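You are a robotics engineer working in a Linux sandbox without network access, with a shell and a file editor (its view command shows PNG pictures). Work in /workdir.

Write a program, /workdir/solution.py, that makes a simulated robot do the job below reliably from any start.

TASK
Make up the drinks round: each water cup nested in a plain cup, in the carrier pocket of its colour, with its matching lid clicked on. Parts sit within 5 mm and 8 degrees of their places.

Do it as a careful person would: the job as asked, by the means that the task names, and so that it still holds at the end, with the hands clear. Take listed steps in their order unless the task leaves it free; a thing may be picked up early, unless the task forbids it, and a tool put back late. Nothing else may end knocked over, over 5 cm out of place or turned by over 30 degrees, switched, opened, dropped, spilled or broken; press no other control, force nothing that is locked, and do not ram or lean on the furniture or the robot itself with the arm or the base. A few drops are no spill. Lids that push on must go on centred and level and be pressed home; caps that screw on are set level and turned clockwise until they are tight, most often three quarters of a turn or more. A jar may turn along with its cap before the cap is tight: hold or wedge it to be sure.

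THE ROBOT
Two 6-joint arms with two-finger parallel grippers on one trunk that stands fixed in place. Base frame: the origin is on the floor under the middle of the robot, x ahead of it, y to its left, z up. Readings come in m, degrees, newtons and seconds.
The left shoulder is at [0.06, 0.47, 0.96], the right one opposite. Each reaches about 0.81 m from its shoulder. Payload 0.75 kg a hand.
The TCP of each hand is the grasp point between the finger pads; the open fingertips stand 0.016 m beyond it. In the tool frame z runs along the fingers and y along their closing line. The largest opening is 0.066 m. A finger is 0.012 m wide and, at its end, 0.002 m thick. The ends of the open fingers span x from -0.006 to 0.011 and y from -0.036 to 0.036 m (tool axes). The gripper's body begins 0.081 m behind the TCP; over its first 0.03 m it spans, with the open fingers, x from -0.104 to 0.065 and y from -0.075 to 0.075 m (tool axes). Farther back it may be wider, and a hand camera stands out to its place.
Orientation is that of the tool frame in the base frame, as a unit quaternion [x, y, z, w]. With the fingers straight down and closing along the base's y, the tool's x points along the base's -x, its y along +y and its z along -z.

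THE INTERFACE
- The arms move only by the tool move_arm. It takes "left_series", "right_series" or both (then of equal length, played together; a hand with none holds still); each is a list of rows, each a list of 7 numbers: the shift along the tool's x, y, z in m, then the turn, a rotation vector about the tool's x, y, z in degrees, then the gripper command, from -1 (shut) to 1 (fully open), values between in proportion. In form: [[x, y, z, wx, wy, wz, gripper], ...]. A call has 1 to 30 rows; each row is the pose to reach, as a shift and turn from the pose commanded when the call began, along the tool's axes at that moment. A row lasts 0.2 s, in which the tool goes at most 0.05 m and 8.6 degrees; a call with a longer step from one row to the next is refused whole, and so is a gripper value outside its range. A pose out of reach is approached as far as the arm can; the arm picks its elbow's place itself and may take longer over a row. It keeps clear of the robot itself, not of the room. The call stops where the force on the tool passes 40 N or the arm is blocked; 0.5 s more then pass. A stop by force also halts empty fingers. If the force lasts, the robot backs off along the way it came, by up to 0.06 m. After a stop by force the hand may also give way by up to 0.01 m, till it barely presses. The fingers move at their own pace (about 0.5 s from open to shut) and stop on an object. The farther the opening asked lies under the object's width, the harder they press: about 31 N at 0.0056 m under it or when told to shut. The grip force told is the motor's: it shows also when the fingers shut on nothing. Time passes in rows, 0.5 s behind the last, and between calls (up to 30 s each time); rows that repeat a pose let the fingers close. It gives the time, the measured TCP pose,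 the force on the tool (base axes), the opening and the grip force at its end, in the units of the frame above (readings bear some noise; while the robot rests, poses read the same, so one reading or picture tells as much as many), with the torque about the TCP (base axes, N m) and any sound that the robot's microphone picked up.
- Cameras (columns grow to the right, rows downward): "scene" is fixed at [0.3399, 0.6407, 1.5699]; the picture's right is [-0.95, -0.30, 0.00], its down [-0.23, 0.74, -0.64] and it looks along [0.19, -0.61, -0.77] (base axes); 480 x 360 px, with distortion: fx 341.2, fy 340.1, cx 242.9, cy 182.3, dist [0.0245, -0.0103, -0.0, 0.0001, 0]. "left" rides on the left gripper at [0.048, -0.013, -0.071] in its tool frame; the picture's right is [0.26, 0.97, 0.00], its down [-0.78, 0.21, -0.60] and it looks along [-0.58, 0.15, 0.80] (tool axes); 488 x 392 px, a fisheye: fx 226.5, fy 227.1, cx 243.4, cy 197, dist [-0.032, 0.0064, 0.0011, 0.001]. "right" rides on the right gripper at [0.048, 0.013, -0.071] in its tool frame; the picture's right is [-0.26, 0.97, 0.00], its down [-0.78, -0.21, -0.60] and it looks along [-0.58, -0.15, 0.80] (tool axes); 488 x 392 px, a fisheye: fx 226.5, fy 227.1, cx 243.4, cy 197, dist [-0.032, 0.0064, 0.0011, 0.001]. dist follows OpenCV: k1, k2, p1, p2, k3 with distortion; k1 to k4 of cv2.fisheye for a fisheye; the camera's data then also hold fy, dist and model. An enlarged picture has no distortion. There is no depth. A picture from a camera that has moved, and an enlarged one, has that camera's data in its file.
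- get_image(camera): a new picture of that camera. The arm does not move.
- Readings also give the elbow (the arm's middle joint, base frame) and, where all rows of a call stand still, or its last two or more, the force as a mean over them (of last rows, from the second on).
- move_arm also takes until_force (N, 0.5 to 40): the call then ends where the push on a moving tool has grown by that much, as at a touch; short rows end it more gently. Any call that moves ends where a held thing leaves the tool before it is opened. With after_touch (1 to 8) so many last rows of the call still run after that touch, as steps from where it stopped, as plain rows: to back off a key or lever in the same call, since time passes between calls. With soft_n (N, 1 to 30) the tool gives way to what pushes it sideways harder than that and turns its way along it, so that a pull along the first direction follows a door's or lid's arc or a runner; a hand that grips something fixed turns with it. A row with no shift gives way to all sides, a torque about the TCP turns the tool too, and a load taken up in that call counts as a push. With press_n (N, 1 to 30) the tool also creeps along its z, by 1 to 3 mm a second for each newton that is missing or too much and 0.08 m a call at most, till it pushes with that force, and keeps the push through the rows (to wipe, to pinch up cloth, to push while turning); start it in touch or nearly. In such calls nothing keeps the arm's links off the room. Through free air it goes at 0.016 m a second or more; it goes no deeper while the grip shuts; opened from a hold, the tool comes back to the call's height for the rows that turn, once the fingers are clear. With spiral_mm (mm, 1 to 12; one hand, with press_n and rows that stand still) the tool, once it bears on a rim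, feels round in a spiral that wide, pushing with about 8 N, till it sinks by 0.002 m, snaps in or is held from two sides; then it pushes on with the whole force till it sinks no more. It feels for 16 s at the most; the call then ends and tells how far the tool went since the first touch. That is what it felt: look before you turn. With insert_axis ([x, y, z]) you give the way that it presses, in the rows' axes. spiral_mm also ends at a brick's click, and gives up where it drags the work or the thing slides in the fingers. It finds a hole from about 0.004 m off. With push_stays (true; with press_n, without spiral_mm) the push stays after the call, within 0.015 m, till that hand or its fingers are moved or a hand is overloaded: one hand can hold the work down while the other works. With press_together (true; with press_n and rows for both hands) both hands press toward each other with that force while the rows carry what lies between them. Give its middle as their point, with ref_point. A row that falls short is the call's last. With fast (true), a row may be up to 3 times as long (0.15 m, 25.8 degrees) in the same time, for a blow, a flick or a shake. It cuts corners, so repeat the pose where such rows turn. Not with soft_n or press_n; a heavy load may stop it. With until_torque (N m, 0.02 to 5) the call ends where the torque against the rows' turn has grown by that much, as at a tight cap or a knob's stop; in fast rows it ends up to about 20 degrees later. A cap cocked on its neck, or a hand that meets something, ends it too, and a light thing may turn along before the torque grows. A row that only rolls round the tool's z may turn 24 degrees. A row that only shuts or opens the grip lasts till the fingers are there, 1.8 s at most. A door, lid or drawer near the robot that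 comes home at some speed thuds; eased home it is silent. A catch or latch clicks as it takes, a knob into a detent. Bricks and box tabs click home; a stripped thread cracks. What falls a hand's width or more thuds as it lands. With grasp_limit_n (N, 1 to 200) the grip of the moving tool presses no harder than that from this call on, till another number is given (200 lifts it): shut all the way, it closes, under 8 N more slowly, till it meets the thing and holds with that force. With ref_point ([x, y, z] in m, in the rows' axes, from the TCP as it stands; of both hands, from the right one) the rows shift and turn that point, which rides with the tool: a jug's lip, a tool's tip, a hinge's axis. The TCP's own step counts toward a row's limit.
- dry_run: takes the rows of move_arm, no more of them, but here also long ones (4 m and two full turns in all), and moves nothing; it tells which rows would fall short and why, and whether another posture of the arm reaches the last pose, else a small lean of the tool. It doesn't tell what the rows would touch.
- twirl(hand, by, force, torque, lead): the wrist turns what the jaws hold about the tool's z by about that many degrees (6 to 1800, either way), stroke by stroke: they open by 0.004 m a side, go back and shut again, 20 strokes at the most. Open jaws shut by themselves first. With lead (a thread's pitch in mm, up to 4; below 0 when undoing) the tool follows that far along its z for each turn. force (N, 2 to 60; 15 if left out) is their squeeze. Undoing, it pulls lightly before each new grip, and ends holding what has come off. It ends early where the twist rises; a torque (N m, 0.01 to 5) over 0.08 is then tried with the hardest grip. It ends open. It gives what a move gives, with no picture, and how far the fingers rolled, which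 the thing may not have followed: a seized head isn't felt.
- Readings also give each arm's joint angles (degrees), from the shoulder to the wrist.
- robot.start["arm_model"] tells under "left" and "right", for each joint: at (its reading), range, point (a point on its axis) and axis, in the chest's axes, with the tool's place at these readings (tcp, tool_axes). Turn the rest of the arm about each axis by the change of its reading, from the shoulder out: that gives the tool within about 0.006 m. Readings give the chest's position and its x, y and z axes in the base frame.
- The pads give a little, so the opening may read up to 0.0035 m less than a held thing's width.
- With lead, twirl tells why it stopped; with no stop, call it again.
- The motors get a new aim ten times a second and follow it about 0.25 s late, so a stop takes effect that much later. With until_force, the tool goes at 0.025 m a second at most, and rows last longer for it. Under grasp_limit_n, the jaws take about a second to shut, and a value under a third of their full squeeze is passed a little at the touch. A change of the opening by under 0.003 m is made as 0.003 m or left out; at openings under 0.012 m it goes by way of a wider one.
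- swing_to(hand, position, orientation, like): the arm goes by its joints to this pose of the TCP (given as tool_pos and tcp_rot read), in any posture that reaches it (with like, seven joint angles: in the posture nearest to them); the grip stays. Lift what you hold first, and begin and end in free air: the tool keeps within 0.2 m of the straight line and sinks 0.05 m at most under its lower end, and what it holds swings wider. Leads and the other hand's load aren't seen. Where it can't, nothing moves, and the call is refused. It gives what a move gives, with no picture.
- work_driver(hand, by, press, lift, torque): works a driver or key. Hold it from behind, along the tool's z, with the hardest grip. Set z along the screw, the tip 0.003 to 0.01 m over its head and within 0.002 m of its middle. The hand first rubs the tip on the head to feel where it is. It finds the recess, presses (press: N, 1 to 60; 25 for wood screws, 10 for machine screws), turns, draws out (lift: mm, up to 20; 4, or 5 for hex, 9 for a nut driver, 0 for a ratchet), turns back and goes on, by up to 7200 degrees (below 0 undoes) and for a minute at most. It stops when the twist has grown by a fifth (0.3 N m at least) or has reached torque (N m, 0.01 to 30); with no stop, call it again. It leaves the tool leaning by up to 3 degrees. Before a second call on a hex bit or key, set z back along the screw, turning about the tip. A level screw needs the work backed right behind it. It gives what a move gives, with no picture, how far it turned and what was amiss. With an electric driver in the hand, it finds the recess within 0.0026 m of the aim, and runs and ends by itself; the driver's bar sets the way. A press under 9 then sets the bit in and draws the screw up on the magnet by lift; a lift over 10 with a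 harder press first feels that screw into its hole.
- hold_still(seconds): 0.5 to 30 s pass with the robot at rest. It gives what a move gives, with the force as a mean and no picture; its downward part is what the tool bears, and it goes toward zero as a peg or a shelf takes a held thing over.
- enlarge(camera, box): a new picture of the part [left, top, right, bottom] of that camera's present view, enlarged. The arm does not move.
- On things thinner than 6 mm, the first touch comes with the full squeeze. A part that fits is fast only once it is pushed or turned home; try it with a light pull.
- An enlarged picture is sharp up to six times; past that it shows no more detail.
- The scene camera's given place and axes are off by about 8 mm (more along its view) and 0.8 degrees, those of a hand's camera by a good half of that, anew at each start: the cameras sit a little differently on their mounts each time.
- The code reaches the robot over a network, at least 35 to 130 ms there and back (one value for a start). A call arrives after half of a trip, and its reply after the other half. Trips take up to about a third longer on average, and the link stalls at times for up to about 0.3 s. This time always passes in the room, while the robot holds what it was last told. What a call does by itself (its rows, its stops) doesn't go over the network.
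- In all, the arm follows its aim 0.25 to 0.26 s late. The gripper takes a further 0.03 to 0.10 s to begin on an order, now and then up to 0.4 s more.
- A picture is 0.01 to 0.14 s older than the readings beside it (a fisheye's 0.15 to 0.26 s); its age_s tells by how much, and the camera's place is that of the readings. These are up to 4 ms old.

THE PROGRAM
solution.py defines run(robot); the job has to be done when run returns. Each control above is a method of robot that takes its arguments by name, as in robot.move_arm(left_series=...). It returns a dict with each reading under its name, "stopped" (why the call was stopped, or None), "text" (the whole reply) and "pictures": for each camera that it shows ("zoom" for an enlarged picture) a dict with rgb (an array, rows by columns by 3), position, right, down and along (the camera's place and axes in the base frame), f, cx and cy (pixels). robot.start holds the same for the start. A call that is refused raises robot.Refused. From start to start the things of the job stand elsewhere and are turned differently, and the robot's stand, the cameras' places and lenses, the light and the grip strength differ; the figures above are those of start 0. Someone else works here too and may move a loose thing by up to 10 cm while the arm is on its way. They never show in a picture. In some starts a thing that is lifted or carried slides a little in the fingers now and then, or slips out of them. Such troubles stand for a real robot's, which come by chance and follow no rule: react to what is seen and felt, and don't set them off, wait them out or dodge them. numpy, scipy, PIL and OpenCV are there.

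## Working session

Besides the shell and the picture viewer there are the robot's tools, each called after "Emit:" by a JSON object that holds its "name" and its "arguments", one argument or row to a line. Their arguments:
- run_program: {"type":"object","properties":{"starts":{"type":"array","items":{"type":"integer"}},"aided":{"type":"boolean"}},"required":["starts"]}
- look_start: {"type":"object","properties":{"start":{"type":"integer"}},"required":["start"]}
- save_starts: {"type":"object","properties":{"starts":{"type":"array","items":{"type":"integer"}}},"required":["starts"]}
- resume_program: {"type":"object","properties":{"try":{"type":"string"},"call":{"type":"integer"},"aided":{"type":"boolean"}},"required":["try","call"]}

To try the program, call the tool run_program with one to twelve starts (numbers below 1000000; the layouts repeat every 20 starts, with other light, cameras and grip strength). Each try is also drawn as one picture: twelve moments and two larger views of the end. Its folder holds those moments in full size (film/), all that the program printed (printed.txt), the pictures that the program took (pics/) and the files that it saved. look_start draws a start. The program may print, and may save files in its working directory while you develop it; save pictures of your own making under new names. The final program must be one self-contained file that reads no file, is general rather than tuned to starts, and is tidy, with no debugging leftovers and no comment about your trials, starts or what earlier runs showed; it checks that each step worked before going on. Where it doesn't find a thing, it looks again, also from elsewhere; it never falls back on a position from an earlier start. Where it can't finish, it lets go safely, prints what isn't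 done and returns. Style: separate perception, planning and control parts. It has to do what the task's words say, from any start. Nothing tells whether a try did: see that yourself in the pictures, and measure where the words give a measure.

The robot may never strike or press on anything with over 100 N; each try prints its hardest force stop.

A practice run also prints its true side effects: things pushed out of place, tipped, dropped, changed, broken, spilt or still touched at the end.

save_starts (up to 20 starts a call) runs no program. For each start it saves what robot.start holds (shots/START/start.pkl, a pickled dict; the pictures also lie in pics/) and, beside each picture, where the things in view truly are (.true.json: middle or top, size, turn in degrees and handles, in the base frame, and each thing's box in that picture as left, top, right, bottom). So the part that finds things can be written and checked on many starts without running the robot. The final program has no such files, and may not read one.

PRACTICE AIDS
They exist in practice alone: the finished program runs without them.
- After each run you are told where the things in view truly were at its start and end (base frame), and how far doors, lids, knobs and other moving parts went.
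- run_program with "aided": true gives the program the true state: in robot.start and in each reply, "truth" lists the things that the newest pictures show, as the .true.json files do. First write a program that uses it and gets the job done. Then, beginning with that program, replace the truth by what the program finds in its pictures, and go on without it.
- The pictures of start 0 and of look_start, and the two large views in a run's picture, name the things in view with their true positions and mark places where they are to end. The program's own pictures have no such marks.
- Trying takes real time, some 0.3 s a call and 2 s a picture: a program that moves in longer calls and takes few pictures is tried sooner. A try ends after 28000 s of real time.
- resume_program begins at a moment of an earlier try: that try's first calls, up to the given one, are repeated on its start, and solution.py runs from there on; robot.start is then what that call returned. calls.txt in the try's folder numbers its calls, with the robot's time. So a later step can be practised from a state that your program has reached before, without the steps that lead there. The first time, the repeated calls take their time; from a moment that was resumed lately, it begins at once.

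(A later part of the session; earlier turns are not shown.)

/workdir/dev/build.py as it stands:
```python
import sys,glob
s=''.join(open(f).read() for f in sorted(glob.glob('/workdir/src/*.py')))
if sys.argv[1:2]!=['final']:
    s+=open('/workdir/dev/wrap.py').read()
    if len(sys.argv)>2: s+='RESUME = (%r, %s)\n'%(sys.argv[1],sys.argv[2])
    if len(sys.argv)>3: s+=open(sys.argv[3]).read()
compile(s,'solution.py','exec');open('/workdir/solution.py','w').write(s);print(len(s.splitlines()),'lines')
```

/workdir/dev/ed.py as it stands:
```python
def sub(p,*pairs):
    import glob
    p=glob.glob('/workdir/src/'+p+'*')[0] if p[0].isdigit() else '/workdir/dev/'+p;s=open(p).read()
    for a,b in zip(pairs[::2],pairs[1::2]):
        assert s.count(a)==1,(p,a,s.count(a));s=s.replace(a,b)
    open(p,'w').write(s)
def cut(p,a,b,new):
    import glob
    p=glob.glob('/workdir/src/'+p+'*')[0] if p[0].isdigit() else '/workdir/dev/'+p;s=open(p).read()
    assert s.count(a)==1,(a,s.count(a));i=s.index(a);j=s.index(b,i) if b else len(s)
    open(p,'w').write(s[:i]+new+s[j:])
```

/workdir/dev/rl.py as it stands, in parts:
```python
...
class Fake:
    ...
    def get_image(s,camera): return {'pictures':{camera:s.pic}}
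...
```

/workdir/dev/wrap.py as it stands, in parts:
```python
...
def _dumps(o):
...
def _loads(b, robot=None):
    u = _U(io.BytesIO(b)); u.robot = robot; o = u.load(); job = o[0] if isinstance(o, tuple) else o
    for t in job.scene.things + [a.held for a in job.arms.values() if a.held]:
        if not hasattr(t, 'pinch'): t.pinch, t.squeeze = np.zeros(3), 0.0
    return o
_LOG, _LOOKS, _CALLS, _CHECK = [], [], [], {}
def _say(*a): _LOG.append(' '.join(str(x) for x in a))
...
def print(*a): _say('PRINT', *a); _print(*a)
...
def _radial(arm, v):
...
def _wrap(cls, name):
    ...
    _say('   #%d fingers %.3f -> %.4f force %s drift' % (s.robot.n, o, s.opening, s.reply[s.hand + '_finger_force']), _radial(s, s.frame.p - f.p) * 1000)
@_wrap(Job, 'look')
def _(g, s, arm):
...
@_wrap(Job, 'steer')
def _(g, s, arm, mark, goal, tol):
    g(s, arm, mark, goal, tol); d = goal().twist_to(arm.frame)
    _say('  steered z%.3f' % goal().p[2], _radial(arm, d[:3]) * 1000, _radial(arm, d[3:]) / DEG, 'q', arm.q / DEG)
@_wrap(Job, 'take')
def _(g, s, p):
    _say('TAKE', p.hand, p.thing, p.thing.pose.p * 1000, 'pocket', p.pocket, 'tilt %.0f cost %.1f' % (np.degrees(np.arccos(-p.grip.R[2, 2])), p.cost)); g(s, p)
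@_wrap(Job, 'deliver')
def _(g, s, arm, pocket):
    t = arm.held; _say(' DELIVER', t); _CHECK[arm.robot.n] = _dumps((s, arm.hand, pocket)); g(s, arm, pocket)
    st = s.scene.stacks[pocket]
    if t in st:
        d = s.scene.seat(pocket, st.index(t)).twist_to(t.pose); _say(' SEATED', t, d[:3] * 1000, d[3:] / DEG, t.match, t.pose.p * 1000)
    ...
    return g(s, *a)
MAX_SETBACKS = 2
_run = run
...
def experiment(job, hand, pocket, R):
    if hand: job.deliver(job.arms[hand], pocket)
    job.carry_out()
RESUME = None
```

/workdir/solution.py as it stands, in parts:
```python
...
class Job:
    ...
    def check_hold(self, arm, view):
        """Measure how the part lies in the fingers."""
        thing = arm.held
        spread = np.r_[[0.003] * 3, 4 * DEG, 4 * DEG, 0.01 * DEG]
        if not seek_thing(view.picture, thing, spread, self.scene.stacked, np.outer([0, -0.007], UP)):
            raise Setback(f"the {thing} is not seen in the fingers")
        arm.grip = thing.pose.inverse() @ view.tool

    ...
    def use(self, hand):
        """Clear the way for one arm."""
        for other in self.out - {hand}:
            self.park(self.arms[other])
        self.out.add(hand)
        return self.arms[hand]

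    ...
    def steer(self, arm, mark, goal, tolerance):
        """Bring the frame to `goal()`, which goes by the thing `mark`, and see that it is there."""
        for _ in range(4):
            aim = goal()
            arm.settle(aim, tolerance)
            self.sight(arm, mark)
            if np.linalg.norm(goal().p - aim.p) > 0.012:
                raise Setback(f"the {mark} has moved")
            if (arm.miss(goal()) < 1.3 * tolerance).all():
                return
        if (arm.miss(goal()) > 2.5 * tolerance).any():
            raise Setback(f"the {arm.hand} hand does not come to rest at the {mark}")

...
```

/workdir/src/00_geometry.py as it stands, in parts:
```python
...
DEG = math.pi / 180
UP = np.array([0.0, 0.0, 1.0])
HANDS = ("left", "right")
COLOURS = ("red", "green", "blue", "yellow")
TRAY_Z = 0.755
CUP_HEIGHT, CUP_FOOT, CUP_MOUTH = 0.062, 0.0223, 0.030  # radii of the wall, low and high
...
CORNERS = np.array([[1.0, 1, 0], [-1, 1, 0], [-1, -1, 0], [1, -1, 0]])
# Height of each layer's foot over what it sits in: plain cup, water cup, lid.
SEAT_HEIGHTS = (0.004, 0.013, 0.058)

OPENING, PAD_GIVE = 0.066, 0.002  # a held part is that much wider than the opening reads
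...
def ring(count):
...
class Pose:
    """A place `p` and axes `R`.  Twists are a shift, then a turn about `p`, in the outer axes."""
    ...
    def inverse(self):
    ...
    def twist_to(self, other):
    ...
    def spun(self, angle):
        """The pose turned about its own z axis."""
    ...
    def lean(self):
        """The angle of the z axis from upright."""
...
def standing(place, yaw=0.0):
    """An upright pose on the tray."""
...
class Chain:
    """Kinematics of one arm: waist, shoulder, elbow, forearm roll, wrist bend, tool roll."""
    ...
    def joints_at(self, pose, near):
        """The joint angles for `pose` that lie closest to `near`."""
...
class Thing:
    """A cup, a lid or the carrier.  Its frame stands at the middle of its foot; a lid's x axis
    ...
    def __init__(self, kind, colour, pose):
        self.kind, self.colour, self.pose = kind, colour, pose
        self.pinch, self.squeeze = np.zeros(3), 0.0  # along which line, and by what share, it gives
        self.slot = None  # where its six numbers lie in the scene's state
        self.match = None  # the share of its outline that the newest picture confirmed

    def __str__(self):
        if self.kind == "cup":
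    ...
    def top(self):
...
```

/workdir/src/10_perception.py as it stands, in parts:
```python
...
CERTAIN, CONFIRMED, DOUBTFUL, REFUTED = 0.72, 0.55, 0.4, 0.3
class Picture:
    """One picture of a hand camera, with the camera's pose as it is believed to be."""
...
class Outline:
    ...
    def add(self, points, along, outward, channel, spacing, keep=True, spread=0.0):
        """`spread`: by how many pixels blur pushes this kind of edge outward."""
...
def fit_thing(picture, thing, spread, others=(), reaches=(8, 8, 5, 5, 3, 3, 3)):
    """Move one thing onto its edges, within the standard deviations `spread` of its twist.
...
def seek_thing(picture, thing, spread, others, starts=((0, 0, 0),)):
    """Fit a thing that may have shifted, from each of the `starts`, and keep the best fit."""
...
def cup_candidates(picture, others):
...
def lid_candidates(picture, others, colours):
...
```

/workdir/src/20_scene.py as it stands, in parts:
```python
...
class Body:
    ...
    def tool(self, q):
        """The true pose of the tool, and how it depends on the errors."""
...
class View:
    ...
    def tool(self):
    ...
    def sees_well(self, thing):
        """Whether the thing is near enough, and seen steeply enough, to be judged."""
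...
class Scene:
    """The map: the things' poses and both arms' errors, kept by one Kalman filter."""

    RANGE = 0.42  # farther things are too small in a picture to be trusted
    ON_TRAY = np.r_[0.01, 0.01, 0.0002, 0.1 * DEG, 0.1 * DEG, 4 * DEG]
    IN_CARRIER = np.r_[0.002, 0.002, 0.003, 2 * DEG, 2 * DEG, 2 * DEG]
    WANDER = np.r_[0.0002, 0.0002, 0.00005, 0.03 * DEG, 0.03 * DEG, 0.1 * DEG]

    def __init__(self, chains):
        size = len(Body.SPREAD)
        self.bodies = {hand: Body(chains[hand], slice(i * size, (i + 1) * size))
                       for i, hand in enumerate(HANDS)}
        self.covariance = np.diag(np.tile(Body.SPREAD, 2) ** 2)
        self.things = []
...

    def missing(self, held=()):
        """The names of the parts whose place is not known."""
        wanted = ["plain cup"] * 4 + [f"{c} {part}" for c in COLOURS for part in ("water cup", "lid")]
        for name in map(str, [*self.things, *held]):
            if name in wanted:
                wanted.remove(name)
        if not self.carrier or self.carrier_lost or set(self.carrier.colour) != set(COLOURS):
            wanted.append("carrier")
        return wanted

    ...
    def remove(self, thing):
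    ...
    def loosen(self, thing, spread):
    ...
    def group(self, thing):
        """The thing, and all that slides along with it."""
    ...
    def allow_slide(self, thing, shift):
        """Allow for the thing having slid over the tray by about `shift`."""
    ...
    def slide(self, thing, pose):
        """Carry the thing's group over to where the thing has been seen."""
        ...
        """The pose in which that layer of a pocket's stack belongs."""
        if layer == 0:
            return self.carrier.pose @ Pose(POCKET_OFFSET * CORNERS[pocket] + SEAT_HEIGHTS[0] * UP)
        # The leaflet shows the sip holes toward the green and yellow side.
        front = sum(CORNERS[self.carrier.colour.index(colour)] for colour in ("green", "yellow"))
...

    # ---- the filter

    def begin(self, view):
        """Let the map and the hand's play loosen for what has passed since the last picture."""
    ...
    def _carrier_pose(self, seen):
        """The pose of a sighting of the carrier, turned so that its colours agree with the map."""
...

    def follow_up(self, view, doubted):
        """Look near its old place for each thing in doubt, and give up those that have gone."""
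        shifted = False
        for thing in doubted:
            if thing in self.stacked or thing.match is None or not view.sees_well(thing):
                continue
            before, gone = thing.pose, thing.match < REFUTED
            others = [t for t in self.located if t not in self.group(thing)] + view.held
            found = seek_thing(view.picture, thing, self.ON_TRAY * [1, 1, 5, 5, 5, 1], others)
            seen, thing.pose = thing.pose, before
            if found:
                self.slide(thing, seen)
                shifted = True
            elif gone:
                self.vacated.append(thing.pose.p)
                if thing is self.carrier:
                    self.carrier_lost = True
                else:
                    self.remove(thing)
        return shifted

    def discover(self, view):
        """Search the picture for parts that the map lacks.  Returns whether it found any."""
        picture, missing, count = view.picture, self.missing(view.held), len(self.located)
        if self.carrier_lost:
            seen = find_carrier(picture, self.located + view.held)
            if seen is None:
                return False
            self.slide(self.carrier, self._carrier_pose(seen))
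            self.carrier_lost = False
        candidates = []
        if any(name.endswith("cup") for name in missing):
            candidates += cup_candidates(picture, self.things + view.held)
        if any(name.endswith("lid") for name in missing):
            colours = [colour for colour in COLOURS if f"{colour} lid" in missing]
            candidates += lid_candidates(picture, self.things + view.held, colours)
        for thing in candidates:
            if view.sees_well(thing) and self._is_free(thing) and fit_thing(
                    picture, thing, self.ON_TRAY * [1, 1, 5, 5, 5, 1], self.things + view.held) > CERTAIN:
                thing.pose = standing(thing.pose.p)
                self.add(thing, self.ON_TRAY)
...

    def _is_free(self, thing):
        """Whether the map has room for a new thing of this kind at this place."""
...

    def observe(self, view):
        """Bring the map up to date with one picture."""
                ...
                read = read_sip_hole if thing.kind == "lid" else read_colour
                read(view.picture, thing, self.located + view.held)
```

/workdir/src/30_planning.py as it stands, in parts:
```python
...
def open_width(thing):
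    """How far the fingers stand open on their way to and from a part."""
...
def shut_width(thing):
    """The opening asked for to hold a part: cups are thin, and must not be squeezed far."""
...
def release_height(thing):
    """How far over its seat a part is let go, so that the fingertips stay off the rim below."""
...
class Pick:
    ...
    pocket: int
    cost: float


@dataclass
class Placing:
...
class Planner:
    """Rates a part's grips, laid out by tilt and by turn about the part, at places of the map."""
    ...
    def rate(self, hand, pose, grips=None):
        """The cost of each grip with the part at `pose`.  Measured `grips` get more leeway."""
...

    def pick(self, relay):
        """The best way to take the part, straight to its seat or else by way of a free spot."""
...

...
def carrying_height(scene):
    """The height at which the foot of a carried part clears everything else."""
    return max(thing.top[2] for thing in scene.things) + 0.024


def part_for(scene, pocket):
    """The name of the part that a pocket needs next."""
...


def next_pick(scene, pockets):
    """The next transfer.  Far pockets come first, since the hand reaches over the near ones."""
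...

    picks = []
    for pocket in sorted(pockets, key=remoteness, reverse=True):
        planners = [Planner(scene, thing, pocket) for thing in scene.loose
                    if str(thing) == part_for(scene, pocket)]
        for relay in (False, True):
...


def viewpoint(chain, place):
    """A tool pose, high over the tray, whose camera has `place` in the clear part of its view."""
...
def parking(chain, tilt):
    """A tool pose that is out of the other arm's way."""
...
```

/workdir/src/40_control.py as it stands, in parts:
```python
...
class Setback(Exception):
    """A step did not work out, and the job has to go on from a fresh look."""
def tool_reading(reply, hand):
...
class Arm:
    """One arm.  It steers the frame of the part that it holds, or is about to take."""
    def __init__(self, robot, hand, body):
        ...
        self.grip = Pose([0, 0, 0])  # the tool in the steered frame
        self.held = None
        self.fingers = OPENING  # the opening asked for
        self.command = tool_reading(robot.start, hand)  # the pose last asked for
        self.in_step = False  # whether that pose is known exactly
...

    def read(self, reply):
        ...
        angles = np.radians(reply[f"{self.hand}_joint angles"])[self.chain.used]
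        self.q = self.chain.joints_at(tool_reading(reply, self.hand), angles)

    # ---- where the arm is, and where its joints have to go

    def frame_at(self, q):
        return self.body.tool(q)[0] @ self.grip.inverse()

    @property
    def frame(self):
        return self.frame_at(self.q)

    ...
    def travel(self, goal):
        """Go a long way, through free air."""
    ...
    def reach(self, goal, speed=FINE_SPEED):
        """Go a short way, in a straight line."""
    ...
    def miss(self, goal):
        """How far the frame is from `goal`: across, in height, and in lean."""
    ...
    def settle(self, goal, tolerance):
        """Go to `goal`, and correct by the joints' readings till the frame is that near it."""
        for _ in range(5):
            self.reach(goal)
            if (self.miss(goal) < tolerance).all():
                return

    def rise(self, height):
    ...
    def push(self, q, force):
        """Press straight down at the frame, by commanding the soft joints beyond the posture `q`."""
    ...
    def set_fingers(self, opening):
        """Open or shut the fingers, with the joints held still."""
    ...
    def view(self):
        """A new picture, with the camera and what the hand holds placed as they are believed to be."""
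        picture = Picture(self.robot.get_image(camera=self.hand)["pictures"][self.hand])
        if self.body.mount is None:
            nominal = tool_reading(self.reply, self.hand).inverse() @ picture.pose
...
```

```bash
cd /workdir/dev; cp -r ../src /tmp/src_bak1; python3 - <<'E'
from ed import *
# ---- geometry
sub('00','''        self.match = None  # the share of its outline that the newest picture confirmed
''','''        self.match = None  # the share of its outline that the newest picture confirmed
        self.clicked = False  # whether a lid was heard to go home
''')
# ---- scene
sub('20','''    def missing(self, held=()):
        """The names of the parts whose place is not known."""
        wanted = ["plain cup"] * 4 + [f"{c} {part}" for c in COLOURS for part in ("water cup", "lid")]
''','''    def missing(self, held=()):
        """The names of the parts whose place is not known."""
        wanted = [str(part_of_stack(colour, layer)) for colour in COLOURS for layer in LAYERS]
''','''    # ---- the filter
''','''    def next_part(self, pocket):
        """The part that a pocket needs next, as it would sit there."""
        layer = len(self.stacks[pocket])
        return part_of_stack(self.carrier.colour[pocket], layer, self.seat(pocket, layer))

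    def sits_in(self, thing, pocket, layer):
        """Whether the thing is down in that layer of the pocket, and upright."""
        x, y, z = (self.seat(pocket, 0).inverse() @ thing.pose.p)
        return (math.hypot(x, y) < 0.007 and abs(z - sum(SEAT_HEIGHTS[1:layer + 1])) < 0.005
                and thing.pose.lean < 8 * DEG)

    # ---- the filter
''')
cut('20','    def follow_up(self','    def _is_free','''    def follow_up(self, view, doubted):
        """Look near its old place for each thing in doubt, and give up those that have gone."""
        shifted = False
        covered = [thing for stack in self.stacks for thing in stack[:-1]]
        for thing in sorted(doubted, key=lambda thing: thing is not self.carrier):
            stacked = thing in self.stacked
            if (thing in covered or thing.match is None or not view.sees_well(thing)
                    or (stacked and self.carrier in doubted)):
                continue
            before, gone = thing.pose, thing.match < REFUTED
            others = [t for t in self.located if stacked or t not in self.group(thing)] + view.held
            found = seek_thing(view.picture, thing, 2 * self.IN_CARRIER if stacked else self.SOUGHT,
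                               others)
            shifted |= found
            if found and stacked:
                self.loosen(thing, self.IN_CARRIER)
            elif found:
                seen, thing.pose = thing.pose, before
                self.slide(thing, seen)
            elif gone and not thing.clicked:
                self.forget(thing)
        return shifted

    def forget(self, thing):
        """Note that the thing is no longer where the map has it."""
        self.vacated.append(thing.pose.p)
        if thing is self.carrier:
            self.carrier_lost = True
        elif thing in self.things:
            self.remove(thing)

    def discover(self, view):
        """Search the picture for parts that the map lacks.  Returns whether it found any."""
        picture, missing, count = view.picture, self.missing(view.held), len(self.located)
        if self.carrier_lost:
            seen = find_carrier(picture, self.located + view.held)
            if seen is None:
                return False
            self.slide(self.carrier, self._carrier_pose(seen))
            self.carrier_lost = False
        candidates = []
        if any(name.endswith("cup") for name in missing):
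            candidates += cup_candidates(picture, self.things + view.held)
        if any(name.endswith("lid") for name in missing):
            colours = [colour for colour in COLOURS if f"{colour} lid" in missing]
            candidates += lid_candidates(picture, self.things + view.held, colours)
        for thing in candidates:
            if (view.sees_well(thing) and self._is_free(thing)
                    and fit_thing(picture, thing, self.SOUGHT, self.things + view.held) > CERTAIN):
                thing.pose = standing(thing.pose.p)
                self.add(thing, self.ON_TRAY)
                self.footing.append(thing.pose.p[:2])
        if "carrier" not in missing:
            self._search_pockets(view)
        return len(self.located) > count

    def _search_pockets(self, view):
        """A part that is missing may have come to rest in or on its own pocket."""
        for pocket, stack in enumerate(self.stacks):
            if len(stack) == len(LAYERS):
                continue
            thing = self.next_part(pocket)
            seat = thing.pose.p
            if (str(thing) in self.missing(view.held) and view.sees_well(thing)
                    and seek_thing(view.picture, thing, 2 * self.IN_CARRIER, self.things + view.held)
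                    and thing.match > CERTAIN and thing.pose.p[2] > seat[2] - 0.004):
                self.add(thing, self.IN_CARRIER)
                if thing.kind == "cup":
                    stack.append(thing)

''')
sub('20','''    IN_CARRIER = ''','''    SOUGHT = ON_TRAY * [1, 1, 5, 5, 5, 1]
    IN_CARRIER = ''','''                read(view.picture, thing, self.located + view.held)
''','''                read(view.picture, thing, self.located + view.held)
        for pocket, stack in enumerate(self.stacks):
            if stack and not (stack[-1].clicked or self.sits_in(stack[-1], pocket, len(stack) - 1)):
                stack.pop()
''')
open('/workdir/src/00_geometry.py','w').write(open('/tmp/x','w') and '' ) if 0 else None
s=open('/workdir/src/00_geometry.py').read().rstrip('\n')+'''


def part_of_stack(colour, layer, pose=None):
    """The part that belongs in that layer of the pocket with that colour."""
    return Thing("lid" if layer == 2 else "cup", colour if layer else "white", pose)


'''
open('/workdir/src/00_geometry.py','w').write(s)
sub('00','''SEAT_HEIGHTS = (0.004, 0.013, 0.058)
''','''LAYERS, SEAT_HEIGHTS = (0, 1, 2), (0.004, 0.013, 0.058)
''')
# ---- planning
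cut('30','def part_for(scene','def next_pick','')
sub('30','str(thing) == part_for(scene, pocket)','str(thing) == str(scene.next_part(pocket))',
'''    def pick(self, relay):''','''    def allows(self, hand, grip):
        """Whether the hand can take the part by this grip where the part now stands."""
        return np.isfinite(self.rate(hand, self.thing.pose, [grip])[0, 0])

    def pick(self, relay):''')
# ---- control
sub('40','''        self.held = None
''','''        self.held = None
        self.clicks = 0  # how many it has heard
''','''        self.q = self.chain.joints_at(tool_reading(reply, self.hand), angles)
''','''        self.q = self.chain.joints_at(tool_reading(reply, self.hand), angles)
        self.listen(reply)

    def listen(self, reply):
        self.clicks += any(sound in str(reply.get("heard")) for sound in ("snap", "click"))

    @property
    def gripping(self):
        return self.reply[f"{self.hand}_finger_force"] > 1.5
''','''        picture = Picture(self.robot.get_image(camera=self.hand)["pictures"][self.hand])
''','''        reply = self.robot.get_image(camera=self.hand)
        self.listen(reply)
        picture = Picture(reply["pictures"][self.hand])
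''','''        for _ in range(5):
            self.reach(goal)
            if (self.miss(goal) < tolerance).all():
                return
''','''        for attempt in range(5):
            before = self.frame.p
            self.reach(goal)
            if (self.miss(goal) < tolerance).all():
                return
            short, gone = (np.linalg.norm(self.frame.p - place) for place in (goal.p, before))
            if attempt and short > 0.006 and gone < 0.001:
                raise Setback(f"something is in the way of the {self.hand} hand")
''')
E
cat > ../src/50_job.py <<'E'
# ======================================================================================
# The job: one transfer after another, each checked before the next begins
# ======================================================================================

# Places at which the carrier is looked for, and places around it at which the parts are.
FIRST_VIEWS = ((0.52, 0.02), (0.50, 0.12), (0.50, -0.1), (0.44, 0.0), (0.60, 0.0), (0.4, 0.15),
               (0.4, -0.15), (0.6, 0.15), (0.6, -0.15))
SURVEY = np.array([(-0.06, -0.28), (-0.15, -0.1), (-0.15, 0.1), (-0.06, 0.28), (-0.14, 0.36),
                   (0.04, 0.18), (0.04, -0.18), (-0.14, -0.36), (0.04, -0.38), (0.0, 0.0),
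                   (-0.2, 0.0), (0.04, 0.38)])
AROUND = np.array([(0.0, 0.0), (-0.07, 0.07), (-0.07, -0.07), (0.07, 0.0)])
# Tolerances across, in height and in lean.
ROUGH = np.array([0.0015, 0.004, 1.5 * DEG])
CLOSE = np.array([0.0012, 0.002, 1.5 * DEG])
EXACT = np.array([0.0008, 0.0015, 1.2 * DEG])
PRESS_FORCES = (2, 5, 8, 11, 14, 18, 22)
MOST_STEPS, MOST_FAILURES = 100, 9  # in all, and for one part


class Job:
    def __init__(self, robot):
        self.troubles = (Setback, robot.Refused)
        self.scene = Scene({hand: Chain(robot.start, hand) for hand in HANDS})
        self.arms = {hand: Arm(robot, hand, self.scene.bodies[hand]) for hand in HANDS}
        self.out = set(HANDS)  # the hands that are not parked
        self.pick = None  # the transfer under way
        self.unfound = []  # the parts that the last survey left missing
        self.failures = np.zeros((len(CORNERS), len(LAYERS) + 1), int)  # by pocket and layer

    @property
    def holder(self):
        return next((arm for arm in self.arms.values() if arm.held), None)

    @property
    def missing(self):
        return self.scene.missing([self.holder.held] if self.holder else [])

    # ---- looking

    def look(self, arm):
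        view = arm.view()
        self.scene.begin(view)
        view.aim()
        if arm.held:
            self.check_hold(arm, view)
        self.scene.observe(view)

    def check_hold(self, arm, view):
        """Measure how the part lies in the fingers."""
        thing = arm.held
        spread = np.r_[[0.003] * 3, 4 * DEG, 4 * DEG, 0.01 * DEG]
        starts = np.outer([0, -0.007, -0.014], UP)
        if not (arm.gripping and seek_thing(view.picture, thing, spread, self.scene.stacked, starts)):
            raise Setback(f"the {thing} is not in the fingers as it should be")
        arm.grip = thing.pose.inverse() @ view.tool

    def sight(self, arm, mark):
        """Take a picture, and make sure that the thing `mark` is still where the map has it."""
        self.look(arm)
        if mark is None:
            return
        if mark not in self.scene.located:
            raise Setback(f"the {mark} has moved")
        if mark.match is not None and mark.match < DOUBTFUL:
            self.scene.forget(mark)
            raise Setback(f"the {mark} does not show where it should")

    def look_at(self, hand, place):
        arm = self.use(hand)
        arm.grip = Pose([0, 0, 0])
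        arm.travel(viewpoint(arm.chain, place))
        self.look(arm)

    def find_carrier(self):
        """Line both cameras up by the carrier.  Returns whether that has been done."""
        for hand, body in self.scene.bodies.items():
            for place in FIRST_VIEWS:
                if not body.aligned:
                    self.look_at(hand, place)
        return all(body.aligned for body in self.scene.bodies.values())

    def survey(self, shift=(0, 0)):
        """Look about till every part is on the map, first where parts were last seen."""
        scene = self.scene
        free = [arm for arm in self.arms.values() if not arm.held]
        places = [place[:2] + offset for offset in AROUND for place in scene.vacated[-3:]]
        for place in [*places, *(scene.carrier.pose.p[:2] + SURVEY + shift)]:
            if self.missing:
                arm = min(free, key=lambda arm: np.linalg.norm(arm.chain.shoulder[:2] - place))
                self.look_at(arm.hand, place)
        scene.vacated, self.unfound = [], self.missing

    # ---- moving

    def use(self, hand):
        """Clear the way for one arm."""
        for other in self.out - {hand}:
            self.park(self.arms[other])
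        self.out.add(hand)
        return self.arms[hand]

    def park(self, arm):
        if arm.held:
            tilt = math.acos(-arm.grip.R[2, 2])
        else:
            arm.grip, tilt = Pose([0, 0, 0]), 10 * DEG
        arm.travel(parking(arm.chain, tilt) @ arm.grip.inverse())
        self.out.discard(arm.hand)

    def hover(self, arm, goal):
        """Go over everything else to the place above `goal`."""
        arm.travel(Pose([*goal.p[:2], carrying_height(self.scene)], goal.R))

    def steer(self, arm, mark, goal, height, tolerance):
        """Bring the frame to `height` over `goal()`, which goes by the thing `mark`, and see
        that it is there."""
        for _ in range(4):
            aim = goal().shifted(height * UP)
            arm.settle(aim, tolerance)
            self.sight(arm, mark)
            seen = goal().shifted(height * UP)
            if np.linalg.norm(seen.p - aim.p) > 0.012:
                raise Setback(f"the {mark} has moved")
            if (arm.miss(seen) < 1.3 * tolerance).all():
                return
        if (arm.miss(seen) > 2.5 * tolerance).any():
            raise Setback(f"the {arm.hand} hand does not come to rest over the {mark or 'tray'}")

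    # ---- one transfer

    def take(self, pick):
        arm, thing, scene = self.use(pick.hand), pick.thing, self.scene
        arm.grip, arm.fingers, yaw = pick.grip, open_width(thing), thing.pose.yaw

        def goal():
            return Pose(thing.pose.p).spun(yaw)

        self.hover(arm, goal())
        scene.allow_slide(thing, 0.002)
        self.sight(arm, thing)
        if not Planner(scene, thing, pick.pocket).allows(pick.hand, thing.pose.inverse() @ goal() @ pick.grip):
            raise Setback(f"the {thing} cannot be taken as planned")
        self.steer(arm, thing, goal, 0.024, ROUGH)
        self.steer(arm, thing, goal, 0, CLOSE)
        arm.set_fingers(shut_width(thing))
        if not arm.gripping:
            scene.forget(thing)
            raise Setback(f"the fingers have missed the {thing}")
        pick.origin = goal()
        arm.grip = thing.pose.inverse() @ arm.body.tool(arm.q)[0]
        arm.held, thing.pinch = thing, arm.grip.R[:, 1]
        thing.squeeze = max(0, 1 - (arm.opening + PAD_GIVE) / thing.width)
        scene.remove(thing)
        arm.rise(carrying_height(scene))
        self.look(arm)

    def deliver(self, pick):
        arm, thing, scene = self.use(pick.hand), pick.thing, self.scene
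        placing = Planner(scene, thing, pick.pocket).placing(arm.hand, arm.grip)
        if placing is None:
            self.put_back(pick)
            raise Setback(f"the {thing} cannot be delivered as it is held")
        if placing.spot:
            self.set_down(arm, placing.spot.spun(placing.spin))
            return
        stack = scene.stacks[pick.pocket]
        layer, mark = len(stack), stack[-1] if stack else scene.carrier

        def goal():
            if len(stack) != layer:
                raise Setback(f"the {mark} does not sit in its place")
            return scene.seat(pick.pocket, layer).spun(placing.spin)

        self.hover(arm, goal())
        scene.allow_slide(scene.carrier, 0.002)
        self.sight(arm, mark)
        if thing.kind == "cup":
            self.nest(arm, mark, goal)
        else:
            self.press(arm, mark, goal)
        self.let_go(arm, goal(), stack)
        if thing not in stack:
            raise Setback(f"the {thing} does not sit in its place")

    def nest(self, arm, mark, goal):
        """Lower the held cup into the pocket or the cup `mark`."""
        self.steer(arm, mark, goal, mark.top[2] - goal().p[2] + 0.008, ROUGH)
        down = goal().shifted(release_height(arm.held) * UP)
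        arm.settle(down, CLOSE * [1.5, 1, 1])
        if (arm.miss(down) > 3 * CLOSE * [1.5, 1, 1]).any():
            raise Setback(f"the {arm.held} does not go into the {mark}")

    def press(self, arm, mark, goal):
        """Centre the held lid on the cup `mark`, and press harder and harder till it clicks."""
        clicks = arm.clicks
        for count in (4, 5, 5, len(PRESS_FORCES)):
            self.steer(arm, mark, goal, 0.009, CLOSE)
            arm.settle(goal().shifted(0.0052 * UP), EXACT)
            centred = arm.q
            for force in PRESS_FORCES[:count]:
                arm.push(centred, force)
                if arm.clicks > clicks:
                    arm.held.clicked = True
                    return
        raise Setback(f"the {arm.held} does not click")

    def set_down(self, arm, spot):
        """Stand the held part on the tray, from where it can be taken by another grip."""
        self.hover(arm, spot)
        self.steer(arm, None, lambda: spot, 0.012, 2 * ROUGH)
        arm.settle(spot, ROUGH * [2, 0.4, 1])
        self.let_go(arm, spot)

    def put_back(self, pick):
        """Stand the held part where it was taken from."""
        arm = self.use(pick.hand)
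        self.hover(arm, pick.origin)
        arm.reach(pick.origin)
        self.let_go(arm, pick.origin)

    def let_go(self, arm, pose, stack=None):
        thing, scene = arm.held, self.scene
        arm.held, thing.pose, thing.pinch = None, pose, np.zeros(3)
        scene.add(thing, scene.ON_TRAY if pose.p[2] < TRAY_Z + 0.002 else scene.IN_CARRIER)
        if stack is not None:
            stack.append(thing)
        arm.set_fingers(open_width(thing))
        arm.rise(carrying_height(scene))
        self.look(arm)

    # ---- the whole round

    def open_pockets(self):
        """The pockets that are to be filled next: one layer is finished before the next is begun."""
        layers = {pocket: len(stack) for pocket, stack in enumerate(self.scene.stacks)
                  if len(stack) in LAYERS and self.failures[pocket].max() < MOST_FAILURES}
        return [pocket for pocket in layers if layers[pocket] == min(layers.values())]

    def step(self):
        """Do the next thing that is to be done.  Returns False when there is none."""
        if not self.find_carrier():
            return False
        if self.missing not in ([], self.unfound):
            self.survey()
        if "carrier" in self.missing:
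            self.survey((0.04, 0.05))
            return "carrier" not in self.missing
        if self.holder:
            self.deliver(self.pick)
            return True
        pockets = self.open_pockets()
        self.pick = next_pick(self.scene, pockets)
        if self.pick:
            self.take(self.pick)
        elif pockets:
            self.failures[pockets] += MOST_FAILURES // 3
            self.survey(0.05 * ring(3)[self.failures[pockets].max() // 3 % 3, :2])
        return bool(pockets)

    def recover(self):
        """After a setback, bring the hands clear, with nothing in them that is not held well."""
        pick, scene = self.pick, self.scene
        for hand in sorted(self.out):
            arm = self.arms[hand]
            if arm.held and not arm.gripping:
                scene.vacated.append(arm.frame.p)
                arm.held = None
            if pick and not arm.held and arm.fingers < open_width(pick.thing) - 0.008:
                arm.set_fingers(open_width(pick.thing))
            arm.rise(carrying_height(scene))
        if pick:
            layer = len(scene.stacks[pick.pocket])
            self.failures[pick.pocket, layer] += 1
            if self.holder and (self.failures[pick.pocket, layer] % 3 == 0
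                                or str(pick.thing) != str(scene.next_part(pick.pocket))):
                self.put_back(pick)

    def attempt(self, action, *arguments):
        """Run an action.  Returns its result, or the trouble that ended it."""
        try:
            return action(*arguments)
        except self.troubles as trouble:
            print(f"Setback: {trouble}")
            return trouble

    def carry_out(self):
        outcome = True
        for _ in range(MOST_STEPS):
            outcome = self.attempt(self.recover if isinstance(outcome, Exception) else self.step)
            if outcome is False:
                break
        self.withdraw()
        self.report()

    def withdraw(self):
        """Leave nothing in the hands, and take them away from the work."""
        for _ in range(3):
            self.pick = self.pick if self.holder else None
            if self.holder:
                self.attempt(self.put_back, self.pick)
            outcomes = [self.attempt(self.recover)]
            outcomes += [self.attempt(self.park, self.arms[hand]) for hand in sorted(self.out)]
            if not self.holder and not any(outcomes):
                return

    def report(self):
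        scene = self.scene
        if "carrier" in self.missing:
            print("Not done: the carrier was not found.")
            return
        undone = [f"the {part_of_stack(colour, layer)} of the {colour} pocket"
                  for colour, stack in zip(scene.carrier.colour, scene.stacks) for layer in LAYERS
                  if layer >= len(stack)]
        print(f"Not done: {', '.join(undone)}." if undone else "The round is made up.")


def run(robot):
    Job(robot).carry_out()
E
python3 - <<'E'
import sys;sys.path.insert(0,'/workdir/dev')
from ed import *
sub('30','''    cost: float

''','''    cost: float
    origin: Pose | None = None  # where the part stood when the fingers shut on it

''','''    picks = []
''','''    picks, best = [], None
''')
sub('30','return max(thing.top[2] for thing in scene.things) + 0.024','return max([TRAY_Z + CUP_HEIGHT] + [thing.top[2] for thing in scene.things]) + 0.024')
sub('wrap.py',"def _(g, s, arm, mark, goal, tol):\n    g(s, arm, mark, goal, tol); d = goal().twist_to(arm.frame)\n    _say('  steered z%.3f' % goal().p[2],","def _(g, s, arm, mark, goal, h, tol):\n    g(s, arm, mark, goal, h, tol); d = goal().shifted(h * UP).twist_to(arm.frame)\n    _say('  steered z%.3f' % (goal().p[2] + h),",
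"def _(g, s, arm, pocket):\n    t = arm.held; _say(' DELIVER', t); _CHECK[arm.robot.n] = _dumps((s, arm.hand, pocket)); g(s, arm, pocket)\n","def _(g, s, p):\n    t, pocket = p.thing, p.pocket; _say(' DELIVER', t); g(s, p)\n",
"    if hand: job.deliver(job.arms[hand], pocket)\n","",
"        if not hasattr(t, 'pinch'): t.pinch, t.squeeze = np.zeros(3), 0.0\n","        if not hasattr(t, 'clicked'): t.clicked = False\n",
"MAX_SETBACKS = 2","MAX_SETBACKS = 8",
"@_wrap(Job, 'look')","""@_wrap(Arm, 'push')
def _(g, s, q, f):
    g(s, q, f); d = s.frame_at(q).twist_to(s.frame)
    _say('   #%d push %d' % (s.robot.n, f), _radial(s, d[:3]) * 1000, _radial(s, d[3:]) / DEG, 'F', _radial(s, np.array(s.reply[s.hand + '_ft_force'])), 'op', s.opening)
@_wrap(Job, 'look')""")
E
python3 build.py; cd /tmp; python3 -c "
import sys;sys.path.insert(0,'/workdir');import solution"
```

```text
1904 lines
```

```bash
cd /workdir/dev; python3 - <<'E'
from ed import *
sub('50','''            self.deliver(self.pick)
            return True
''','''            self.deliver(self.pick)
            self.pick = None
            return True
''')
E
python3 build.py
```

```text
1905 lines
```

Emit:
{"name": "run_program", "arguments": {
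  "starts": [0,4,10,14],
  "aided": true
}}

```text
start 0: the program ran to its end; ended at 171 s after 99 calls; force stops 0; side effects: round outer2 broken; round outer2 is still touched; picture: runs/012_start0/film.png
truly, at the start (base frame, m): cup carrier middle [0.579, 0.005, 0.771], turned -87.0 degrees; plain cup middle [0.642, 0.281, 0.786], turned -171.0 degrees; water cup middle [0.526, -0.237, 0.786], turned 39.0 degrees; plain cup middle [0.577, 0.372, 0.786], turned -165.0 degrees; water cup middle [0.412, -0.281, 0.786], turned 9.0 degrees; plain cup middle [0.404, 0.285, 0.786], turned 178.0 degrees; water cup middle [0.641, -0.276, 0.786], turned 31.0 degrees; plain cup middle [0.441, 0.38, 0.786], turned -153.0 degrees; water cup middle [0.616, -0.162, 0.786], turned -177.0 degrees; cup lid middle [0.512, 0.167, 0.763], turned -91.0 degrees; cup lid middle [0.423, 0.193, 0.763], turned -89.0 degrees; cup lid middle [0.428, -0.077, 0.763], turned -89.0 degrees; cup lid middle [0.425, 0.103, 0.763], turned -89.0 degrees; drinks tray middle [0.534, 0.06, 0.754], turned -89.0 degrees
truly, at the end (base frame, m): cup carrier middle [0.579, 0.005, 0.771], turned -87.0 degrees; plain cup middle [0.642, 0.281, 0.786], turned -171.0 degrees; water cup middle [0.526, -0.237, 0.786], turned 39.0 degrees; plain cup middle [0.627, -0.038, 0.872], turned 137.0 degrees; water cup middle [0.412, -0.281, 0.786], turned 9.0 degrees; plain cup middle [0.404, 0.285, 0.786], turned 178.0 degrees; water cup middle [0.641, -0.276, 0.786], turned 31.0 degrees; plain cup middle [0.441, 0.38, 0.786], turned -153.0 degrees; water cup middle [0.616, -0.162, 0.786], turned -177.0 degrees; cup lid middle [0.512, 0.167, 0.763], turned -91.0 degrees; cup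 lid middle [0.423, 0.193, 0.763], turned -89.0 degrees; cup lid middle [0.428, -0.077, 0.763], turned -89.0 degrees; cup lid middle [0.425, 0.103, 0.763], turned -89.0 degrees; drinks tray middle [0.534, 0.06, 0.754], turned -89.0 degrees; drinks leaflet middle [0.827, 0.114, 0.883], turned -90.0 degrees
Setback: the left arm was stopped: stopped in row 2 (left hand): the held thing left the tool; the commanded pose is now the measured one
Setback: the plain cup is not in the fingers as it should be
Setback: the plain cup is not in the fingers as it should be
Setback: the plain cup is not in the fingers as it should be
Setback: the plain cup is not in the fingers as it should be
Setback: the plain cup is not in the fingers as it should be
Setback: the plain cup is not in the fingers as it should be
Setback: the plain cup is not in the fingers as it should be
Setback: the plain cup is not in the fingers as it should be
f.step)
  File "solution.py", line 1752, in attempt
    return action(*arguments)
  File "solution.py", line 1831, in <lambda>
    g = getattr(cls, name); setattr(cls, name, lambda s, *a, **k: f(g, s, *a, **k))
                                                                  ~^^^^^^^^^^^^^^^
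  File "solution.py", line 1881, in _
    if s._n > MAX_SETBACKS: raise RuntimeError('too many setbacks')
                            ^^^^^^^^^^^^^^^^^^^^^^^^^^^^^^^^^^^^^^^
RuntimeError: too many setbacks

calls 99 looks 34 robot time 170.7 wall 192

start 4: the program ran to its end; ended at 571 s after 323 calls; force stops 0; side effects: none; picture: runs/012_start4/film.png
truly, at the start (base frame, m): cup carrier middle [0.548, 0.013, 0.771], turned -90.0 degrees; plain cup middle [0.603, 0.187, 0.786], turned 77.0 degrees; water cup middle [0.422, -0.262, 0.786], turned 173.0 degrees; plain cup middle [0.544, 0.291, 0.786], turned -124.0 degrees; water cup middle [0.457, -0.186, 0.786], turned -90.0 degrees; plain cup middle [0.484, 0.168, 0.786], turned 2.0 degrees; water cup middle [0.574, -0.319, 0.786], turned 125.0 degrees; plain cup middle [0.392, 0.344, 0.786], turned 50.0 degrees; water cup middle [0.631, -0.138, 0.786], turned -177.0 degrees; cup lid middle [0.395, -0.031, 0.763], turned -90.0 degrees; cup lid middle [0.385, 0.188, 0.763], turned -67.0 degrees; cup lid middle [0.394, -0.121, 0.763], turned -90.0 degrees; cup lid middle [0.395, 0.059, 0.763], turned -90.0 degrees; drinks tray middle [0.503, 0.014, 0.754], turned -90.0 degrees
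truly, at the end (base frame, m): cup carrier middle [0.547, 0.015, 0.771], turned -89.0 degrees; plain cup middle [0.591, 0.061, 0.79], turned 69.0 degrees; water cup middle [0.59, 0.061, 0.804], turned -180.0 degrees; plain cup middle [0.499, 0.061, 0.79], turned -136.0 degrees; water cup middle [0.593, -0.031, 0.803], turned -82.0 degrees; plain cup middle [0.501, -0.033, 0.79], turned -7.0 degrees; water cup middle [0.499, 0.061, 0.802], turned 170.0 degrees; plain cup middle [0.593, -0.031, 0.79], turned 26.0 degrees; water cup middle [0.501, -0.033, 0.803], turned -169.0 degrees; cup lid middle [0.59, 0.061, 0.84], turned -95.0 degrees; cup lid middle [0.593, -0.031, 0.838], turned -88.0 degrees; cup lid middle [0.499, 0.061, 0.837], turned -91.0 degrees; cup lid middle [0.501, -0.033, 0.838], turned -89.0 degrees
The round is made up.
calls 323 looks 106 robot time 571.1 wall 878

start 10: the program ran to its end; ended at 197 s after 115 calls; force stops 0; side effects: round outer4 broken; round outer4 is still touched; picture: runs/012_start10/film.png
truly, at the start (base frame, m): cup carrier middle [0.586, -0.052, 0.771], turned -88.0 degrees; plain cup middle [0.617, 0.132, 0.786], turned -89.0 degrees; water cup middle [0.495, -0.341, 0.786], turned 129.0 degrees; plain cup middle [0.587, 0.279, 0.786], turned 46.0 degrees; water cup middle [0.54, -0.228, 0.786], turned 109.0 degrees; plain cup middle [0.523, 0.138, 0.786], turned -107.0 degrees; water cup middle [0.591, -0.35, 0.786], turned -116.0 degrees; plain cup middle [0.473, 0.285, 0.786], turned 90.0 degrees; water cup middle [0.654, -0.249, 0.786], turned -105.0 degrees; cup lid middle [0.435, -0.103, 0.763], turned -88.0 degrees; cup lid middle [0.415, 0.182, 0.763], turned -4.0 degrees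; cup lid middle [0.439, -0.193, 0.763], turned -88.0 degrees; cup lid middle [0.432, -0.013, 0.763], turned -88.0 degrees; drinks tray middle [0.541, -0.054, 0.754], turned -88.0 degrees
truly, at the end (base frame, m): cup carrier middle [0.586, -0.052, 0.771], turned -88.0 degrees; plain cup middle [0.617, 0.132, 0.786], turned -89.0 degrees; water cup middle [0.495, -0.341, 0.786], turned 129.0 degrees; plain cup middle [0.587, 0.279, 0.786], turned 46.0 degrees; water cup middle [0.54, -0.228, 0.786], turned 109.0 degrees; plain cup middle [0.523, 0.138, 0.786], turned -107.0 degrees; water cup middle [0.591, -0.35, 0.786], turned -116.0 degrees; plain cup middle [0.475, 0.281, 0.786], turned 86.0 degrees; water cup middle [0.654, -0.249, 0.786], turned -105.0 degrees; cup lid middle [0.435, -0.103, 0.763], turned -88.0 degrees; cup lid middle [0.415, 0.182, 0.763], turned -4.0 degrees; cup lid middle [0.439, -0.193, 0.763], turned -88.0 degrees; cup lid middle [0.432, -0.013, 0.763], turned -88.0 degrees; drinks tray middle [0.541, -0.054, 0.754], turned -88.0 degrees
Setback: the left arm was stopped: stopped in row 8 (left hand): the held thing left the tool; the commanded pose is now the measured one
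Setback: the left arm was stopped: stopped in row 8 (left hand): the held thing left the tool; the commanded pose is now the measured one
Setback: the left arm was stopped: stopped in row 8 (left hand): the held thing left the tool; the commanded pose is now the measured one
Setback: the left arm was stopped: stopped in row 8 (left hand): the held thing left the tool; the commanded pose is now the measured one
Setback: the left arm was stopped: stopped in row 8 (left hand): the held thing left the tool; the commanded pose is now the measured one
Setback: the left arm was stopped: stopped in row 8 (left hand): the held thing left the tool; the commanded pose is now the measured one
Setback: the left arm was stopped: stopped in row 8 (left hand): the held thing left the tool; the commanded pose is now the measured one
Setback: the left arm was stopped: stopped in row 8 (left hand): the held thing left the tool; the commanded pose is now the measured one
Setback: the left arm was stopped: stopped in row 8 (left hand): the held thing left the tool; the commanded pose is now the measured one
f.step)
  File "solution.py", line 1752, in attempt
    return action(*arguments)
  File "solution.py", line 1831, in <lambda>
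    g = getattr(cls, name); setattr(cls, name, lambda s, *a, **k: f(g, s, *a, **k))
                                                                  ~^^^^^^^^^^^^^^^
  File "solution.py", line 1881, in _
    if s._n > MAX_SETBACKS: raise RuntimeError('too many setbacks')
                            ^^^^^^^^^^^^^^^^^^^^^^^^^^^^^^^^^^^^^^^
RuntimeError: too many setbacks

calls 115 looks 33 robot time 196.5 wall 190

start 14: the program ran to its end; ended at 545 s after 290 calls; force stops 0; side effects: none; picture: runs/012_start14/film.png
truly, at the start (base frame, m): cup carrier middle [0.487, 0.016, 0.771], turned -91.0 degrees; plain cup middle [0.512, 0.178, 0.786], turned 167.0 degrees; water cup middle [0.306, -0.217, 0.786], turned -156.0 degrees; plain cup middle [0.502, 0.358, 0.786], turned 133.0 degrees; water cup middle [0.418, -0.154, 0.786], turned 165.0 degrees; plain cup middle [0.319, 0.298, 0.786], turned -172.0 degrees; water cup middle [0.474, -0.296, 0.786], turned -95.0 degrees; plain cup middle [0.4, 0.322, 0.786], turned -91.0 degrees; water cup middle [0.553, -0.184, 0.786], turned 99.0 degrees; cup lid middle [0.327, -0.036, 0.763], turned -1.0 degrees; cup lid middle [0.335, 0.152, 0.763], turned -91.0 degrees; cup lid middle [0.332, -0.118, 0.763], turned -91.0 degrees; cup lid middle [0.334, 0.062, 0.763], turned -91.0 degrees; drinks tray middle [0.442, 0.016, 0.754], turned -91.0 degrees; drinks leaflet middle [0.75, 0.108, 0.883], turned -97.0 degrees
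truly, at the end (base frame, m): cup carrier middle [0.486, 0.015, 0.771], turned -91.0 degrees; plain cup middle [0.531, -0.033, 0.79], turned 116.0 degrees; water cup middle [0.532, 0.061, 0.803], turned -149.0 degrees; plain cup middle [0.532, 0.061, 0.79], turned 103.0 degrees; water cup middle [0.531, -0.033, 0.804], turned 131.0 degrees; plain cup middle [0.44, 0.063, 0.79], turned 174.0 degrees; water cup middle [0.44, 0.063, 0.804], turned -64.0 degrees; plain cup middle [0.438, -0.031, 0.79], turned -126.0 degrees; water cup middle [0.438, -0.031, 0.805], turned 114.0 degrees; cup lid middle [0.532, 0.061, 0.838], turned -90.0 degrees; cup lid middle [0.531, -0.033, 0.84], turned -86.0 degrees; cup lid middle [0.44, 0.063, 0.839], turned -91.0 degrees; cup lid middle [0.438, -0.031, 0.841], turned -92.0 degrees
The round is made up.
calls 290 looks 101 robot time 545.1 wall 766
```

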